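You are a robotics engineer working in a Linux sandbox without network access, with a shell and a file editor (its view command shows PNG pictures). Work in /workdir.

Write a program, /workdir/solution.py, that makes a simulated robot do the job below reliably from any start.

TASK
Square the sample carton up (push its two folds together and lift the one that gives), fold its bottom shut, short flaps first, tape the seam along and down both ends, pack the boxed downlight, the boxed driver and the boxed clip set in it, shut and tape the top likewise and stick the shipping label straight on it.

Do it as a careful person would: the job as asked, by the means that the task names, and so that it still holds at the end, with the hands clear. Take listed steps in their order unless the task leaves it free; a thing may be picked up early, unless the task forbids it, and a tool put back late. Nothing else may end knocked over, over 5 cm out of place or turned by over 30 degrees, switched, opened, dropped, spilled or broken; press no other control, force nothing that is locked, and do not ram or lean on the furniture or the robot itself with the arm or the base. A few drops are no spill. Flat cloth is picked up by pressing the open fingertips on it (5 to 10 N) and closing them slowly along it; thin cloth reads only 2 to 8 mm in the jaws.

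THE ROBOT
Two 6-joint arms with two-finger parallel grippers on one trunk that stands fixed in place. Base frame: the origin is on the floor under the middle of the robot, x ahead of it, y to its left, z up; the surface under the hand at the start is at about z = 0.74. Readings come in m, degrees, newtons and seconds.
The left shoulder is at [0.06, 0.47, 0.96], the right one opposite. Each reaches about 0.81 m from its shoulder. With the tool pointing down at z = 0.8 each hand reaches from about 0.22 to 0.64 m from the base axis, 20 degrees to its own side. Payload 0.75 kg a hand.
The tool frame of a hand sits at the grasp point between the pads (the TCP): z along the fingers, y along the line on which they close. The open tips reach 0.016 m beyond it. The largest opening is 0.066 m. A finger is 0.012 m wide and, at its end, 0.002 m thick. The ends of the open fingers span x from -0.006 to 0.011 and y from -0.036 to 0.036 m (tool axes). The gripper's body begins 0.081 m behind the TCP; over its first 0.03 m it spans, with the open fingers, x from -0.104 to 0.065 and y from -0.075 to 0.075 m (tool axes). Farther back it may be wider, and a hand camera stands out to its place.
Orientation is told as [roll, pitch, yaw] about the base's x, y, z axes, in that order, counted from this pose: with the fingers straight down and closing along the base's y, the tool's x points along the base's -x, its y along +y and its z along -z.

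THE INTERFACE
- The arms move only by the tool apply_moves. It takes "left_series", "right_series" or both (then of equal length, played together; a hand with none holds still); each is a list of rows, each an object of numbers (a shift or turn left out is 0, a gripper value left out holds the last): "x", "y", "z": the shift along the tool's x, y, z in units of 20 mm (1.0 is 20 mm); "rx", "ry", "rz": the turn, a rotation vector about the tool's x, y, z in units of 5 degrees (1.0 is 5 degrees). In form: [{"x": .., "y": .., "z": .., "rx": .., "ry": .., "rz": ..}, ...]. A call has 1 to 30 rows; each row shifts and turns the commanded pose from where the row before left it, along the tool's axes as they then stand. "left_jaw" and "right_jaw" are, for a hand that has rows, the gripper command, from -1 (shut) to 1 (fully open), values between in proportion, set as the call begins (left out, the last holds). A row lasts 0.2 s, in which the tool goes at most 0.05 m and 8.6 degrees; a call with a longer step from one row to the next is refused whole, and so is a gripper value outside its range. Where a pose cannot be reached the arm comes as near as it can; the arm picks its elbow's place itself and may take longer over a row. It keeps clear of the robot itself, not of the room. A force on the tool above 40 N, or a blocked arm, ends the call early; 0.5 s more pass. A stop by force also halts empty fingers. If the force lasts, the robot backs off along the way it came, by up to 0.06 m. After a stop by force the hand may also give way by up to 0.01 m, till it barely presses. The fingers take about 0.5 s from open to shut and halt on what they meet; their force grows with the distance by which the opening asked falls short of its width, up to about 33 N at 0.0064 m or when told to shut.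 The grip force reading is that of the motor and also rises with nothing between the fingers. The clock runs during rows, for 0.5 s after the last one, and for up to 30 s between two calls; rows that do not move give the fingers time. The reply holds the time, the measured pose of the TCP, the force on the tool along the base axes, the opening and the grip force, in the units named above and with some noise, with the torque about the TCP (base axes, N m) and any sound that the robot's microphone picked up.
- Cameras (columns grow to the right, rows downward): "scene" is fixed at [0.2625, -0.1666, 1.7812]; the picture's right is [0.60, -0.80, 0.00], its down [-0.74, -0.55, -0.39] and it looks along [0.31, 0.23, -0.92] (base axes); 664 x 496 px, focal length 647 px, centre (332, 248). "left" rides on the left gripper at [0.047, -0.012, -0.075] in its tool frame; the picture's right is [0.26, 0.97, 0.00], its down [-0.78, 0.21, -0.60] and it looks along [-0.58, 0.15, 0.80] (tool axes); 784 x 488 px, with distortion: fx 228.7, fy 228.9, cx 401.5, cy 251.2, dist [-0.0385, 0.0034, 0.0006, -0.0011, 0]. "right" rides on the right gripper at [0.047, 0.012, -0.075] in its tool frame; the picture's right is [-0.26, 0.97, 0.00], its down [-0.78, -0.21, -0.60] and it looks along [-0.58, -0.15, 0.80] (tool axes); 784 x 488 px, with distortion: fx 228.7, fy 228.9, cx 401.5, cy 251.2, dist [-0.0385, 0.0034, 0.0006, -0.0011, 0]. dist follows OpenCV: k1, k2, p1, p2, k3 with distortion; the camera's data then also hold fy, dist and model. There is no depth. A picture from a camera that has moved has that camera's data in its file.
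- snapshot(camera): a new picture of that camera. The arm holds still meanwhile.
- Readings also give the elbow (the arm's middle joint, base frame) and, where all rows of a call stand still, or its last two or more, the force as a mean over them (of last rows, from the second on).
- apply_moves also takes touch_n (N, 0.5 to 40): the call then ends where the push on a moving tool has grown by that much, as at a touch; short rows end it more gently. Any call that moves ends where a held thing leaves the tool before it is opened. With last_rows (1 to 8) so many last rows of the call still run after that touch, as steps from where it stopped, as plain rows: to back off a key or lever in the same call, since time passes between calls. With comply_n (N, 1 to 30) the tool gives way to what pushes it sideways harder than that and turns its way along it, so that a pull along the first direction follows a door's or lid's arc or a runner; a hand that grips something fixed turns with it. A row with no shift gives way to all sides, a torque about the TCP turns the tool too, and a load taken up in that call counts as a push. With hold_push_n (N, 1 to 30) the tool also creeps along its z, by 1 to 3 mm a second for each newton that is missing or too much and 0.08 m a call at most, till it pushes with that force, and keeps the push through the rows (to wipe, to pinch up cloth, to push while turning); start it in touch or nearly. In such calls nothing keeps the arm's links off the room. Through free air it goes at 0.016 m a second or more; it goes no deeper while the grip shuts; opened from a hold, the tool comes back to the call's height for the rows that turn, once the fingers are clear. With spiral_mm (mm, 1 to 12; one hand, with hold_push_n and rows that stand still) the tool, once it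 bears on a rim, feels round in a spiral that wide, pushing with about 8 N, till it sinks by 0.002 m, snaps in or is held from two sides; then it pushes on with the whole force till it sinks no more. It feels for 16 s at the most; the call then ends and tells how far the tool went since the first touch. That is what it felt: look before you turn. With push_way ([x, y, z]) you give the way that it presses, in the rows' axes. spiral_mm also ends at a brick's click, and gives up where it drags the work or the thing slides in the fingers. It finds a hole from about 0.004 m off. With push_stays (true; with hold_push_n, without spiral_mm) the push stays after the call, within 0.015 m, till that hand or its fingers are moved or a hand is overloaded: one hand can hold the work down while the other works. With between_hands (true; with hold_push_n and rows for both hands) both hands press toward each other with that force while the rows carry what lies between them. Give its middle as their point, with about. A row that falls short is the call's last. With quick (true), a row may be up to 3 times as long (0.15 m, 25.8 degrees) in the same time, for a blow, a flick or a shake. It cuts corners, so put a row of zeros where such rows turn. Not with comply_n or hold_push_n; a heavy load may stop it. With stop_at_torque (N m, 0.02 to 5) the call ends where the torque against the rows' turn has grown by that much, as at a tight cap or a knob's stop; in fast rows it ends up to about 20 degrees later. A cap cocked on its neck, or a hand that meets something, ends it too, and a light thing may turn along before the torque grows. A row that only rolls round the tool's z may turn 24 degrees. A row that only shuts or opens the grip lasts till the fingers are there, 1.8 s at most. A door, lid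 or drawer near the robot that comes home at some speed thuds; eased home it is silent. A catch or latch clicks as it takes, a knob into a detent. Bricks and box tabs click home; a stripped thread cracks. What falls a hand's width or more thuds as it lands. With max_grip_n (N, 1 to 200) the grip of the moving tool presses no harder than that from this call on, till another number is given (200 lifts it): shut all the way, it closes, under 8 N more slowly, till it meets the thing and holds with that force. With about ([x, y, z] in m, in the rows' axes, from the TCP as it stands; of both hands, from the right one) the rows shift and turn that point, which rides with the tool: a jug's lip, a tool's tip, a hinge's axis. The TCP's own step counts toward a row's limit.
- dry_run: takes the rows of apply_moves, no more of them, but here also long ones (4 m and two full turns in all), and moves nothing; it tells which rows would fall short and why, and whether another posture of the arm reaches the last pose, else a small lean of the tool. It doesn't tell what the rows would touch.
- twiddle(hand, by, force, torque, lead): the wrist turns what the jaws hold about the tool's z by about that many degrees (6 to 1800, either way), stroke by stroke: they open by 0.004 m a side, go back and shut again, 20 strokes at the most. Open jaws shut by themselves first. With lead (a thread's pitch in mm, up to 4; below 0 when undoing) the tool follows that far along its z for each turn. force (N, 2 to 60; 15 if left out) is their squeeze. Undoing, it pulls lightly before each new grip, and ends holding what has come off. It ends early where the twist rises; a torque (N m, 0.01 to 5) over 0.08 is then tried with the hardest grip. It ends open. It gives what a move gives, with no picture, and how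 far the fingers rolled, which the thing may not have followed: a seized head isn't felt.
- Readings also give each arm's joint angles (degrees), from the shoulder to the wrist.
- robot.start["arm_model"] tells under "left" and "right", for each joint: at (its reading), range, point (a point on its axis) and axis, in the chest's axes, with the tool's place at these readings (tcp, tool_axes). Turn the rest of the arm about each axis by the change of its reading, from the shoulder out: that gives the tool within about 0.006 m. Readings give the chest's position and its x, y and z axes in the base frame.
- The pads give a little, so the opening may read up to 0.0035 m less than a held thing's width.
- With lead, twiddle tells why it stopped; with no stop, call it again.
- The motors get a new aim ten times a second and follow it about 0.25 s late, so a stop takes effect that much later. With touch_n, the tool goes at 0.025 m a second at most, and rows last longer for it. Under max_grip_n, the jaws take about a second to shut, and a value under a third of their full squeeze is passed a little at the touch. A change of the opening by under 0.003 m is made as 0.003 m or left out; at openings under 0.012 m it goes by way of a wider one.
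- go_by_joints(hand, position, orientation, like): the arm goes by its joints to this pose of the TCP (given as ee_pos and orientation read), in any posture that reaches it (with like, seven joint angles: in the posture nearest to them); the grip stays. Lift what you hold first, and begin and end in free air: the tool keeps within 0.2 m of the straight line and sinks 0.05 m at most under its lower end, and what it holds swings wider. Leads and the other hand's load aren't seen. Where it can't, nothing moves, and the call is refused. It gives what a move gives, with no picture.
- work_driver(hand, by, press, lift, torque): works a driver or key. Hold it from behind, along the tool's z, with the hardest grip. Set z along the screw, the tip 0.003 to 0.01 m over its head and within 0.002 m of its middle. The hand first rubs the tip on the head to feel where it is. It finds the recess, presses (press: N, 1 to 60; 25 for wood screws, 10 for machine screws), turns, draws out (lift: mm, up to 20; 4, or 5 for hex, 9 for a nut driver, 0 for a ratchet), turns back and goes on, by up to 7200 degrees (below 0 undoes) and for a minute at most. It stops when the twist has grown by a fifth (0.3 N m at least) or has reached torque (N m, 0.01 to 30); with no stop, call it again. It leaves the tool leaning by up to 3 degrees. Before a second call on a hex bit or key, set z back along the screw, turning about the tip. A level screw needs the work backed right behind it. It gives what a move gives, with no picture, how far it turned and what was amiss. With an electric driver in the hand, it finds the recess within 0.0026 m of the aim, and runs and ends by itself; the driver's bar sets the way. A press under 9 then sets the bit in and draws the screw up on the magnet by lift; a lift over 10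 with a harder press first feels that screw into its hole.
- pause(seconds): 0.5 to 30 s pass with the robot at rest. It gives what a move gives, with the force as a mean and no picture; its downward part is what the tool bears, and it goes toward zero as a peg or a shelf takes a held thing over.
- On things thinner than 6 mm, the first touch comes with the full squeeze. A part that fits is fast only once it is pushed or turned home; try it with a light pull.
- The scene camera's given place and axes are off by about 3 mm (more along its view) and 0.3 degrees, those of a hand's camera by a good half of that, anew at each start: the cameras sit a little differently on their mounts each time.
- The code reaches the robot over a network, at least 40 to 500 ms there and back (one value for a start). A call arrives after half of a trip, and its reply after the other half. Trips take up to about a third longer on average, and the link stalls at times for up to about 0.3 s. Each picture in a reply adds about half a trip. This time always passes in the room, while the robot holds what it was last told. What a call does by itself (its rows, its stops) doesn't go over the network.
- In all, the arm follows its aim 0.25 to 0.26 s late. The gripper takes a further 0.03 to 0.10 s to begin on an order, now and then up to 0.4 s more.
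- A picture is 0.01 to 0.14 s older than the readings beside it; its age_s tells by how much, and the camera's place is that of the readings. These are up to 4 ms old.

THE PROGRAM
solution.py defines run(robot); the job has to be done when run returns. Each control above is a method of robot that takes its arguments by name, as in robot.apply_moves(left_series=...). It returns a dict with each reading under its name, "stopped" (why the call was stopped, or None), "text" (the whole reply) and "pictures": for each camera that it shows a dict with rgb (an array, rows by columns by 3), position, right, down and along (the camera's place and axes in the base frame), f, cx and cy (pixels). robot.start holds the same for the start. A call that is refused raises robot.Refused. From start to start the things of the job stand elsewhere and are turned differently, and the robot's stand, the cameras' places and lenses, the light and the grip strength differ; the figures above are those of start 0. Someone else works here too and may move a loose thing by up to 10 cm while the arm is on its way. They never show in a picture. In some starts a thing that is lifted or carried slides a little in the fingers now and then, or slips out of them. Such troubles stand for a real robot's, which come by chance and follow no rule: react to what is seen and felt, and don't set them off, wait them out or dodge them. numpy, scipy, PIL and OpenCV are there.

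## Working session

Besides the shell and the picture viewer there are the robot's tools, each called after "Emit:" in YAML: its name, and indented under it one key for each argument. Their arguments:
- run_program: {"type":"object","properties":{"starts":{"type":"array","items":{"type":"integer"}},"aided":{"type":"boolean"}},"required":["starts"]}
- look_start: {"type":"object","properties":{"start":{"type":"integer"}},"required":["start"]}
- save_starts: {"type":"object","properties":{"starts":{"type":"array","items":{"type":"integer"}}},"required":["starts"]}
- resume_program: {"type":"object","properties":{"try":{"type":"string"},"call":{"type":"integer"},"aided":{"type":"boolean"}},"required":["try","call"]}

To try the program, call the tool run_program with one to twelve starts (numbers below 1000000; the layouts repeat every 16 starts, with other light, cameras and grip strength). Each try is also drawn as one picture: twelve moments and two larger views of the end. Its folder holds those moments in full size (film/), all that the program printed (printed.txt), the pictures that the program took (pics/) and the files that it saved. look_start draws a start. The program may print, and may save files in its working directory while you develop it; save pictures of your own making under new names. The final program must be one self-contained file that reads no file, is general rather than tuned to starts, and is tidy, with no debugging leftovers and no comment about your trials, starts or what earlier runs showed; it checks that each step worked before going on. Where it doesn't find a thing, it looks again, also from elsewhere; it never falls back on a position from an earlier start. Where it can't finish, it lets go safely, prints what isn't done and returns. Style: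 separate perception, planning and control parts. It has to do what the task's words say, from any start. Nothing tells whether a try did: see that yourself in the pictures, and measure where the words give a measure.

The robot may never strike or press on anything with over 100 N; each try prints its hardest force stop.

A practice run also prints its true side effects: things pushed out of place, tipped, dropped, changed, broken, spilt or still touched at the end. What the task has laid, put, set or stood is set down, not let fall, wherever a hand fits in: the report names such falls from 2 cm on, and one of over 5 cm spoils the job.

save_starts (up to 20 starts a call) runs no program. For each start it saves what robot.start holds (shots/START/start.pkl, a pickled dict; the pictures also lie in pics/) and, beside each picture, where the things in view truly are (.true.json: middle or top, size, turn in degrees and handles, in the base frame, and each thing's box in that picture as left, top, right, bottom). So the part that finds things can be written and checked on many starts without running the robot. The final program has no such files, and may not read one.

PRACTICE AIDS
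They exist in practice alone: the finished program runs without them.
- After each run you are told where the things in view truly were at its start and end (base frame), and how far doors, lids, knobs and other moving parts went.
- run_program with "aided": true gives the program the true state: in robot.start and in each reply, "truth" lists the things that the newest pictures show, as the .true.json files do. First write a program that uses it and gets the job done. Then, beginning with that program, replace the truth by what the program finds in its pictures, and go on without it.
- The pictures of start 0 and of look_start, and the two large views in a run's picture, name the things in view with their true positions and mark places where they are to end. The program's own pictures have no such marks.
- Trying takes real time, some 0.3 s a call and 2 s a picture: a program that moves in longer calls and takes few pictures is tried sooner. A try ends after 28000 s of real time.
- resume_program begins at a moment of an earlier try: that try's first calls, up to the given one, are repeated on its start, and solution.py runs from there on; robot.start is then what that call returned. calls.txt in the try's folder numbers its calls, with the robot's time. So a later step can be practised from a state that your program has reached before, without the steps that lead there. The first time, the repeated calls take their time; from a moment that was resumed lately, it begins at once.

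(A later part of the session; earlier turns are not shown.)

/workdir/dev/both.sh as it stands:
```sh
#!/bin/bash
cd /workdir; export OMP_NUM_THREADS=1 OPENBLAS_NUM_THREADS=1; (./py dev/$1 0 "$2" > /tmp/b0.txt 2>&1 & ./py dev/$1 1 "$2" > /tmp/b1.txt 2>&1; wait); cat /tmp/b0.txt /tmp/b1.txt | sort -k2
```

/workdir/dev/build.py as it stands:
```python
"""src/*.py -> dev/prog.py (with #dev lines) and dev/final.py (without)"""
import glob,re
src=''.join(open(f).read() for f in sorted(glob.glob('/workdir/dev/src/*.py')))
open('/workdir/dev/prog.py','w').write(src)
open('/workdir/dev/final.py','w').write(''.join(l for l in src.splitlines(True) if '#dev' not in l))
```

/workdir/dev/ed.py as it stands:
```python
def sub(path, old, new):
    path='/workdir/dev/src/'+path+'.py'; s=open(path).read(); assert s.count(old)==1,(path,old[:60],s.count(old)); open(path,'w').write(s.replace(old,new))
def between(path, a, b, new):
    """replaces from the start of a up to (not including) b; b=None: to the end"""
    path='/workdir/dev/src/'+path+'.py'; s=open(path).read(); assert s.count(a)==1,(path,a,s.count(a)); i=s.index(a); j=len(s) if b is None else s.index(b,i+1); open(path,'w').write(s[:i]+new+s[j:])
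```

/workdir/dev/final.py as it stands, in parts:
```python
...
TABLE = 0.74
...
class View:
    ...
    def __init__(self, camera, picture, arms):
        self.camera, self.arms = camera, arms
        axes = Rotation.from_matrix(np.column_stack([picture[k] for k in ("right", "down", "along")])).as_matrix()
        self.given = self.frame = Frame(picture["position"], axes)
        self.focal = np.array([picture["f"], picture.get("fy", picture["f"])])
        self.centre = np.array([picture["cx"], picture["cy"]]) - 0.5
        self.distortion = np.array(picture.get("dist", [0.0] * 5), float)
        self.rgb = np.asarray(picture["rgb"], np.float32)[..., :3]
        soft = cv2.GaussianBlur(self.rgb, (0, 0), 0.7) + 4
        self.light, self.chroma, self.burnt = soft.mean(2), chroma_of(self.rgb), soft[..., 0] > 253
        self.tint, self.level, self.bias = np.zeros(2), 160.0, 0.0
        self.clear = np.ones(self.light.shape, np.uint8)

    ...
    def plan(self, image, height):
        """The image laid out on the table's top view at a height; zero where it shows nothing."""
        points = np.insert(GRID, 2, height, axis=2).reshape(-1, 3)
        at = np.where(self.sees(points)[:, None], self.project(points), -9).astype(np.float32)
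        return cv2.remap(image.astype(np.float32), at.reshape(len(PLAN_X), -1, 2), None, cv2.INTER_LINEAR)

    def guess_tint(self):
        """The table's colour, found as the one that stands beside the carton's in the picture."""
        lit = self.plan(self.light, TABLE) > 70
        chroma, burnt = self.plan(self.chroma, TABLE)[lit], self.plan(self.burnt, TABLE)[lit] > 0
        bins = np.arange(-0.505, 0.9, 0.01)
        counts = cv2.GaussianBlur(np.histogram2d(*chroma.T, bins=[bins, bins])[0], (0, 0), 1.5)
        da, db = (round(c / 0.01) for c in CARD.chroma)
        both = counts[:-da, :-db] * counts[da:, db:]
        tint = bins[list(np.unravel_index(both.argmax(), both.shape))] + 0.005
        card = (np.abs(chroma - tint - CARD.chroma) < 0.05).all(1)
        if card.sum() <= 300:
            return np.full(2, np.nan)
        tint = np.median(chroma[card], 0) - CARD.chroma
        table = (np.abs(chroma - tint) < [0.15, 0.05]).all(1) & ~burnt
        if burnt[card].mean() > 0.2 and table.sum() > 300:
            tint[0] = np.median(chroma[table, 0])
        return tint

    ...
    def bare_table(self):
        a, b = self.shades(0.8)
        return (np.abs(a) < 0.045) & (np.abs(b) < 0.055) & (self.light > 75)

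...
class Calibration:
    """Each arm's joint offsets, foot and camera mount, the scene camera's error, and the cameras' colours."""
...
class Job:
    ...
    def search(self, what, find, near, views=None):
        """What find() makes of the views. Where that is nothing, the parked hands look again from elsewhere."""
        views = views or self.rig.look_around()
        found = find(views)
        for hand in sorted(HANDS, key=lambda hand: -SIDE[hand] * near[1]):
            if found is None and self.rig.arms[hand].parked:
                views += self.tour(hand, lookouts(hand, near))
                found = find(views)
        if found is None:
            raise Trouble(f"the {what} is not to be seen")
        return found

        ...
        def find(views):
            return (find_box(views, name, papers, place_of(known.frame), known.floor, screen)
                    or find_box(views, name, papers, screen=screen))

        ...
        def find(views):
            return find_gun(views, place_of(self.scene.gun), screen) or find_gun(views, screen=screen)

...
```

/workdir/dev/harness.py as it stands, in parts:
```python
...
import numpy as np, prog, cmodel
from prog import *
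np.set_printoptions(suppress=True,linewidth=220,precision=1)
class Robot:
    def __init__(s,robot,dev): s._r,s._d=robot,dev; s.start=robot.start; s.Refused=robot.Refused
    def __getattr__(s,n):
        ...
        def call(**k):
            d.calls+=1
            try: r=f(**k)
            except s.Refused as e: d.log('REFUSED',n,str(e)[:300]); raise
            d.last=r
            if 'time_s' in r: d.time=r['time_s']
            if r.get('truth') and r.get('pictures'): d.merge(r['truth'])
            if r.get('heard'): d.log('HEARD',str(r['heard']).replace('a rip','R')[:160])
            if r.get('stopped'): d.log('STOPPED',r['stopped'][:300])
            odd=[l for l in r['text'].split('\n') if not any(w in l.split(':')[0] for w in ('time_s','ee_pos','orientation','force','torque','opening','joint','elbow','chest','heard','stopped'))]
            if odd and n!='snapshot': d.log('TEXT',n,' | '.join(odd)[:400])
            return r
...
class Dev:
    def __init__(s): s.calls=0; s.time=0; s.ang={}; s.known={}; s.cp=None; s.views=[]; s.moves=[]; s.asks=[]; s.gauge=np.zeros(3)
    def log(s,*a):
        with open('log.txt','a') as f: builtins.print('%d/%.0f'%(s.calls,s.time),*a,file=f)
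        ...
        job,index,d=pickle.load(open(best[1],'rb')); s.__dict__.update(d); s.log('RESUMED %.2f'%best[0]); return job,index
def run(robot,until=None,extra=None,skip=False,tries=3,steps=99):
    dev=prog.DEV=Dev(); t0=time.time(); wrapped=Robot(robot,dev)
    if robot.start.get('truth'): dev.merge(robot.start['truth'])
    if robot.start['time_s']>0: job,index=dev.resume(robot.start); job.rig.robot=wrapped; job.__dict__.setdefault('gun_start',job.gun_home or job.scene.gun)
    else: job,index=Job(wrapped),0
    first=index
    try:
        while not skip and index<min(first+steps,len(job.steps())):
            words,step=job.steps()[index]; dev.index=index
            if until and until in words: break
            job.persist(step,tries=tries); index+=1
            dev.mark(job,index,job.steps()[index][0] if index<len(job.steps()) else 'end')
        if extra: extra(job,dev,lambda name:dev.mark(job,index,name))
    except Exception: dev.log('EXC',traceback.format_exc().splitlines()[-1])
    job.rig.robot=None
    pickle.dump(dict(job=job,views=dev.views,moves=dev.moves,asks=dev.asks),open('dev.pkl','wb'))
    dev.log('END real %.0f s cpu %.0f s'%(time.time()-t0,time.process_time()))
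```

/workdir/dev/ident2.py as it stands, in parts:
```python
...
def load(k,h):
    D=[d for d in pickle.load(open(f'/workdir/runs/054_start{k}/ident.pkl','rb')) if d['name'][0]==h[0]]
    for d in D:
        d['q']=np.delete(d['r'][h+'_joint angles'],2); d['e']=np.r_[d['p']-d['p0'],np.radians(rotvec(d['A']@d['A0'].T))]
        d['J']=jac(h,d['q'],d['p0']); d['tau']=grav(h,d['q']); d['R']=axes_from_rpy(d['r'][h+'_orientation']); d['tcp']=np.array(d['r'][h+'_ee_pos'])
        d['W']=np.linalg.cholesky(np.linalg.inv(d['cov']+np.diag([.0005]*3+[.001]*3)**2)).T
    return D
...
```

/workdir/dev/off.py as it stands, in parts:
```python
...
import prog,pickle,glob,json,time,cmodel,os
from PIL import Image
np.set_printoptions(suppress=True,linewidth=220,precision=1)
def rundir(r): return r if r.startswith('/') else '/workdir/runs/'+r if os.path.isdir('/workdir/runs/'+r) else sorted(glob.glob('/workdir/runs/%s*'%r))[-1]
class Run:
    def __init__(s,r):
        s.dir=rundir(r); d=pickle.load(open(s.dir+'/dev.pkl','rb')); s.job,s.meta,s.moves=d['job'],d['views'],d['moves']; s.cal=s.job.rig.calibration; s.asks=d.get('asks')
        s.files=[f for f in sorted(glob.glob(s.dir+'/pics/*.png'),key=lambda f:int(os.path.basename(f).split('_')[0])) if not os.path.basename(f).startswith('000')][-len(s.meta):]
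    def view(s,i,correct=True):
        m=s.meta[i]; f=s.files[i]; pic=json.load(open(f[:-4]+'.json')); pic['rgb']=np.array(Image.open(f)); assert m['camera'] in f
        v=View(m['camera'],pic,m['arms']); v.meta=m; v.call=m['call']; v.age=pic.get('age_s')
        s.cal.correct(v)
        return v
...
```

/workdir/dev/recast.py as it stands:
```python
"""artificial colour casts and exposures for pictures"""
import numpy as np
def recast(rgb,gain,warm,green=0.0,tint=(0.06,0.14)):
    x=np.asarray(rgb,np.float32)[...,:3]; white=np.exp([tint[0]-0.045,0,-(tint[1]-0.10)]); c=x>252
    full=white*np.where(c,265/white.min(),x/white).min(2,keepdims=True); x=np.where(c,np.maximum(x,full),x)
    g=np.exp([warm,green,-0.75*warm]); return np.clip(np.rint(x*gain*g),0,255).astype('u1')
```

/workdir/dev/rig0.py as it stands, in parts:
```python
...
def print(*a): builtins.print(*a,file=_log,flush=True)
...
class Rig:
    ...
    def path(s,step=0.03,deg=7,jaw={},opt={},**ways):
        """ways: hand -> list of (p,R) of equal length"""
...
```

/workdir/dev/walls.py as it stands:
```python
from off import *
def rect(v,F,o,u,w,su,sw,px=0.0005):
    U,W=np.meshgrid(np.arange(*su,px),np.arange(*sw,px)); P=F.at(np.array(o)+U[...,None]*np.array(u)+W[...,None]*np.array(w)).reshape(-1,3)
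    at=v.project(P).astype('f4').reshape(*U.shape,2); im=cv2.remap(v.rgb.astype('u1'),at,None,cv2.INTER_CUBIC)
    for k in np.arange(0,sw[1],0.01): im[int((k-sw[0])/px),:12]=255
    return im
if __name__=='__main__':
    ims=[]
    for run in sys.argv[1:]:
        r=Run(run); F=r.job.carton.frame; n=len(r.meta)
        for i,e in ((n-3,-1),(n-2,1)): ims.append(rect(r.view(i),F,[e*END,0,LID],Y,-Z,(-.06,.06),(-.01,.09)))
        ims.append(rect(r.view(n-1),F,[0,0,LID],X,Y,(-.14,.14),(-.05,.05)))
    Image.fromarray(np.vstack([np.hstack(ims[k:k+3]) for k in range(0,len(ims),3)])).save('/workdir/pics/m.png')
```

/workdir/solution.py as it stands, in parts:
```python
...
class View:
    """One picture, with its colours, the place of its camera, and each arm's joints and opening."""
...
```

```bash
cd /workdir; cat > /tmp/e.py <<'EOF'
from ed import *
sub('30_perception', '''        self.tint, self.level, self.bias''', '''        self.lit = self.light > min(75, 0.5 * np.percentile(self.light, 90))
        self.tint, self.level, self.bias''')
sub('30_perception', "lit = self.plan(self.light, TABLE) > 70", "lit = self.plan(self.lit, TABLE) > 0.5")
sub('30_perception', "& (self.light > 75)", "& self.lit")
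sub('60_job', '''        """What find() makes of the views. Where that is nothing, the parked hands look again from elsewhere."""
''', '''        """What find() makes of the views. Where that is nothing, the parked hands look again from elsewhere,
        and then each camera is left out in turn, as one may be dazzled."""
''')
sub('60_job', '''                found = find(views)
        if found is None:
''', '''                found = find(views)
        for camera in Calibration.CAMERAS:
            others = [view for view in views if view.camera != camera]
            if found is None and 0 < len(others) < len(views):
                DEV.log("WITHOUT", what, camera)  #dev
                found = find(others)
        if found is None:
''')
EOF
./py /tmp/e.py; python3 dev/build.py; cat dev/ends.py dev/tops.py; ./py dev/ends.py 107 230,231,232,233,234,235,236,238,239,240,241
```

```text
"""ends.py RUN start,start,... : rectified end walls after each taping, from an unaided run; ticks every cm below the top"""
from walls import *
def pics(d):
    F=sorted(glob.glob(d+'/pics/*.png'),key=lambda f:int(os.path.basename(f).split('_')[0]))
    return [(f,os.path.basename(f)[:-4].split('_')[1],json.load(open(f[:-4]+'.json'))) for f in F]
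def ends(d):
    P=pics(d); out=[]
    for i in range(len(P)-4):
        q=P[i:i+4]; z=[j['position'][2] for _,_,j in q]
        if [c for _,c,_ in q]==['right','right','left','left'] and np.ptp(z)<0.05 and 0.94<np.mean(z)<1.11: out.append(q)
    return out
def mount(h):
    s=1 if h=='left' else -1
    return Frame([0.047,-0.012*s,-0.075],Rotation.from_matrix(np.column_stack([[0.26*s,0.97,0],[-0.78,0.21*s,-0.6],[-0.58,0.15*s,0.8]])).as_matrix())
C=upright_carton(0.35,-0.1,SEAM,90,[90]*4,True)
def wall(f,h,j,k):
    j=dict(j,rgb=np.array(Image.open(f))[...,:3]); v=View(h,j,{}); e=FAR_END if h=='right' else NEAR_END
    v.frame=plan_end_views(C,e)[k]@Frame(-FINGERTIP.origin)@mount(h)
    im=rect(v,C.frame,[e*END,0,LID],Y,-Z,(-.055,.055),(-.015,.085),0.0008).astype(float)
    return np.clip(im*150/np.median(im[40:,:,0]),0,255).astype('u1')
if __name__=='__main__':
    rows=[]
    for s in sys.argv[2].split(','):
        E=ends('/workdir/runs/%s_start%s'%(sys.argv[1],s)); print(s,[os.path.basename(q[0][0]) for q in E])
        row=[np.pad(wall(*q[k],1),((0,3),(0,3+8*(k==3)),(0,0))) for q in E for k in (1,3)]
        if row:
            row=np.hstack(row).copy(); cv2.putText(row,s,(16,14),0,0.5,(255,255,255),1); rows.append(row)
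    sheet(rows,2)
"""tops.py RUN start,... : the carton in the scene camera after the bottom's taping, after packing and at the end"""
from ends import *
def cut(f,j,p,size=(200,170)):
    v=View('scene',dict(j,rgb=np.array(Image.open(f))[...,:3]),{})
    return crop(v,cv2.resize(v.rgb.astype('u1'),None,fx=1.1,fy=1.1,interpolation=cv2.INTER_CUBIC),np.array(p),*size,1.1)
rows=[]
for s in sys.argv[2].split(','):
    d='/workdir/runs/%s_start%s'%(sys.argv[1],s); P=pics(d); S=[(int(os.path.basename(f).split('_')[0]),f,j) for f,c,j in P if c=='scene']
    E=[int(os.path.basename(q[0][0]).split('_')[0]) for q in ends(d) if q[0][2]['position'][2]>1.03]
    ims=[]
    if E: _,f,j=[x for x in S if x[0]<E[-1]][-1]; ims.append(cut(f,j,[0.375,-0.06,0.92]))
    else: ims.append(np.zeros((170,200,3),'u1'))
    _,f,j=S[-1]; ims.append(cut(f,j,[0.35,-0.11,0.83]))
    row=np.pad(np.hstack(ims),((0,3),(0,6),(0,0))).copy(); cv2.putText(row,s,(2,14),0,0.5,(255,255,0),1); rows.append(row)
sheet(rows,3)
230 ['466_right.png', '820_right.png']
231 ['470_right.png', '817_right.png']
232 ['426_right.png', '835_right.png']
233 ['435_right.png', '824_right.png']
234 ['461_right.png', '887_right.png', '980_right.png']
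235 ['412_right.png', '775_right.png']
236 ['458_right.png', '814_right.png']
238 ['448_right.png', '807_right.png']
239 ['467_right.png', '854_right.png']
240 ['411_right.png', '841_right.png']
241 ['413_right.png', '776_right.png']
```

View /workdir/pics/m.png

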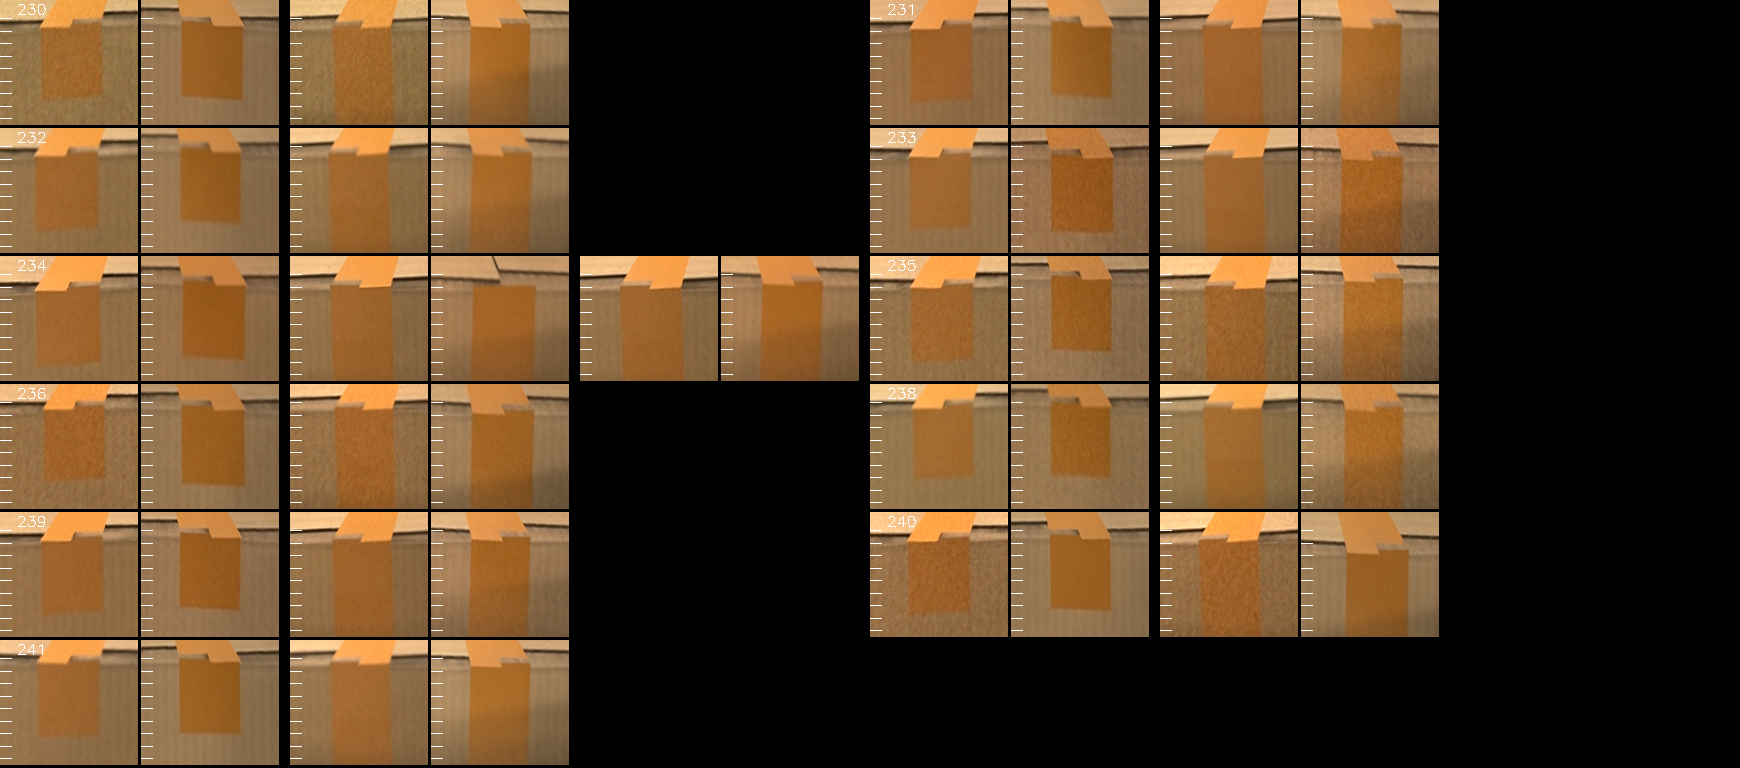

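```bash
cd /workdir; ./py dev/tops.py 107 230,231,232,233,234,235,236,238,239,240,241; for s in 231 238 240; do echo == $s; grep -n -i -E "stop|refus|left the|block" runs/107_start$s/calls.txt | head; done; cat dev/scenes.py
```

```text
== 231
== 238
== 240
"""scenes.py RUN_startN lo hi [camera] [cols]: contact sheet"""
from ends import *
d='/workdir/runs/'+sys.argv[1]; lo,hi=int(sys.argv[2]),int(sys.argv[3]); cams=(sys.argv[4] if len(sys.argv)>4 else 'scene').split(',')
ims=[]
for f,c,j in pics(d):
    n=int(os.path.basename(f).split('_')[0])
    if lo<=n<=hi and c in cams:
        im=cv2.resize(np.array(Image.open(f))[...,:3],(240,180) if c=='scene' else (289,180),interpolation=cv2.INTER_AREA); cv2.putText(im,str(n),(2,14),0,0.5,(255,255,0),1); ims.append(im)
print(len(ims)); sheet(ims,int(sys.argv[5]) if len(sys.argv)>5 else 6)
```

View /workdir/pics/m.png

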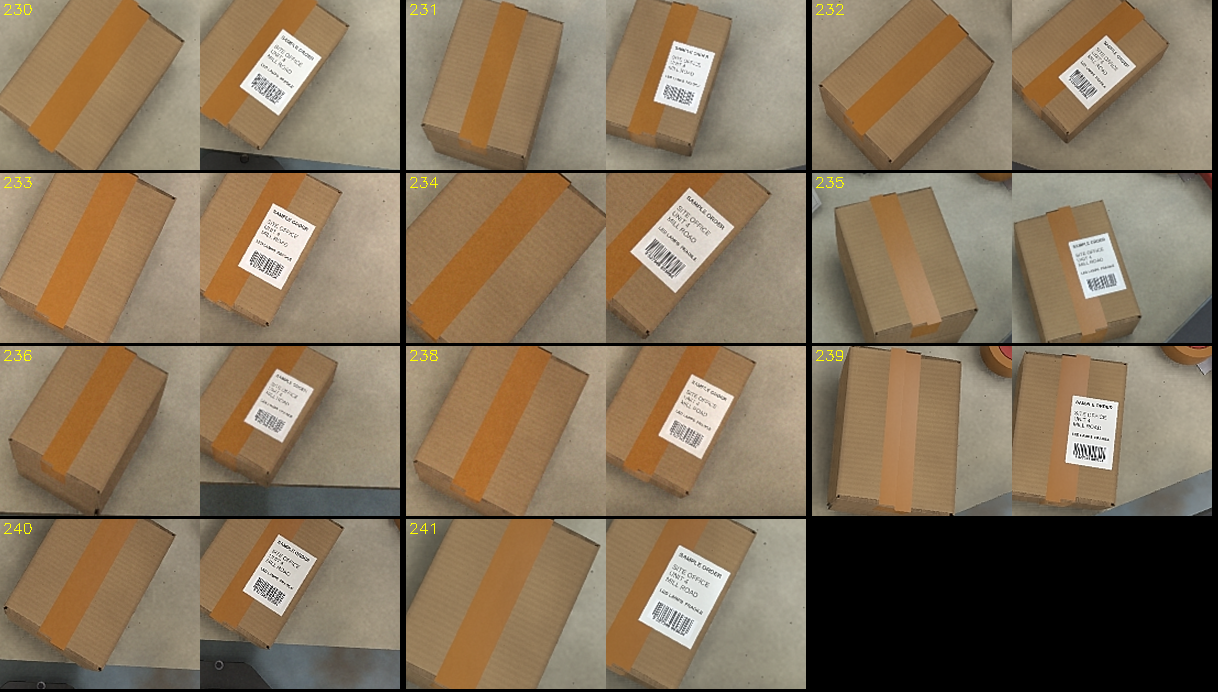

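```bash
cd /workdir; python3 - <<'EOF'
import re
p='/workdir/dev/harness.py'; s=open(p).read()
s=s.replace("""            d.last=r
""","""            d.last=r
            for cam,pic in (r.get('pictures') or {}).items():
                if cam in d.casts: pic['rgb']=recast(pic['rgb'],*d.casts[cam])
""")
s=s.replace("from prog import *\n","from prog import *\nfrom recast import recast\n",1)
s=s.replace("s.gauge=np.zeros(3)","s.gauge=np.zeros(3); s.casts={}")
s=s.replace("def run(robot,until=None,extra=None,skip=False,tries=3,steps=99):\n    dev=prog.DEV=Dev();","def run(robot,until=None,extra=None,skip=False,tries=3,steps=99,casts={}):\n    dev=prog.DEV=Dev(); dev.casts=cast_of(robot,casts); dev.log('CASTS',dev.casts);")
s=s.replace("def run(robot,","""def cast_of(robot,casts):
    for n,c in casts.items():
        st=pickle.load(open('/workdir/shots/%d/start.pkl'%n,'rb'))
        if all(np.allclose(st['pictures'][k]['position'],robot.start['pictures'][k]['position'],atol=3e-4) for k in st['pictures']): return dict(zip(('scene','left','right'),c))
    return {}
def run(robot,""",1)
s=s.replace("asks=dev.asks)","asks=dev.asks,casts=dev.casts)")
open(p,'w').write(s)
p='/workdir/dev/off.py'; s=open(p).read()
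s=s.replace("s.asks=d.get('asks')","s.asks=d.get('asks'); s.casts=d.get('casts',{})")
s=s.replace("        v=View(m['camera'],pic,m['arms'])","        if m['camera'] in s.casts: pic['rgb']=recast(pic['rgb'],*s.casts[m['camera']])\n        v=View(m['camera'],pic,m['arms'])")
s=s.replace("from PIL import Image","from PIL import Image\nfrom recast import recast")
open(p,'w').write(s)
EOF
cat > dev/exp/casts.py <<'EOF'
import sys; sys.path.insert(0,'/workdir/dev')
import harness
BLUE,WARM,DIM,BRIGHT,DIMBLUE,DIMWARM,GREEN,PINK,N=(1.15,-0.28),(1.2,0.22),(0.5,0),(1.35,0),(0.62,-0.2),(0.62,0.25),(1.15,0,0.1),(1.1,0,-0.1),(1,0)
CASTS={300:(BLUE,WARM,DIM),301:(DIM,BLUE,WARM),302:(WARM,DIM,BLUE),303:(BRIGHT,DIMBLUE,GREEN),304:(GREEN,BRIGHT,DIMBLUE),305:(DIMBLUE,GREEN,BRIGHT),
       306:(DIMWARM,PINK,BLUE),307:(PINK,BLUE,DIMWARM),310:(BLUE,DIMWARM,PINK)}
def run(robot): harness.run(robot,tries=3,casts=CASTS)
EOF
cp dev/exp/casts.py solution.py; ./py - <<'EOF'
import pickle,numpy as np,harness,types
st=pickle.load(open('/workdir/shots/304/start.pkl','rb'))
print(harness.cast_of(types.SimpleNamespace(start=st),{300:(1,2,3),304:(4,5,6)}))
EOF
timeout 200 dev/both.sh t_cast.py "[('left',(0.45,0)),('scene',(0.45,0)),('right',(0.45,0)),('left',(0.35,0))]"
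```

```text
{'scene': 4, 'left': 5, 'right': 6}
221 left  (0.35, 0)          L 66 t -1 -2 sh 96 d 0 tb  0  0  4 | 3 -0 90 | 1  0 95 | 2 -0 90 | 1  1 79 | 1 -0 89
217 left  (0.45, 0)          L 81 t -1 -1 sh100 d 0 tb  0  0  4 | 2  0 76 | 1  0 87 | 3  0 93 | 2 -0 87 | 2  1 88
225 left  (1.15, 0, -0.12)   L199 t -0  1 sh100 d 0 tb  0  0  4 | 4 -1 94 | 4  0 89 | 4 -0 91 | 2 -0 98 | 2 -0 84
220 right (0.45, 0)          L 78 t -1 -1 sh 96 d 0 tb  0  0  4 | 1 -0 80 | 1 -0 87 | 1 -0 98 | 1 -0 98 | 1 -4 81
223 right (1.15, 0, 0.12)    L193 t  0 -0 sh 99 d 0 tb  0  0  0 | 0  0 89 | 1 -0 86 | 3 -0 85 | 1  0 99 | 1 -0 94
218 scene (0.45, 0)          L 68 t -1 -2 sh100 d 0 tb  0  0  0 | 3  1 71 | 2  0 87 | 3  0 88 | 1  0 95 | 2  0 92
```

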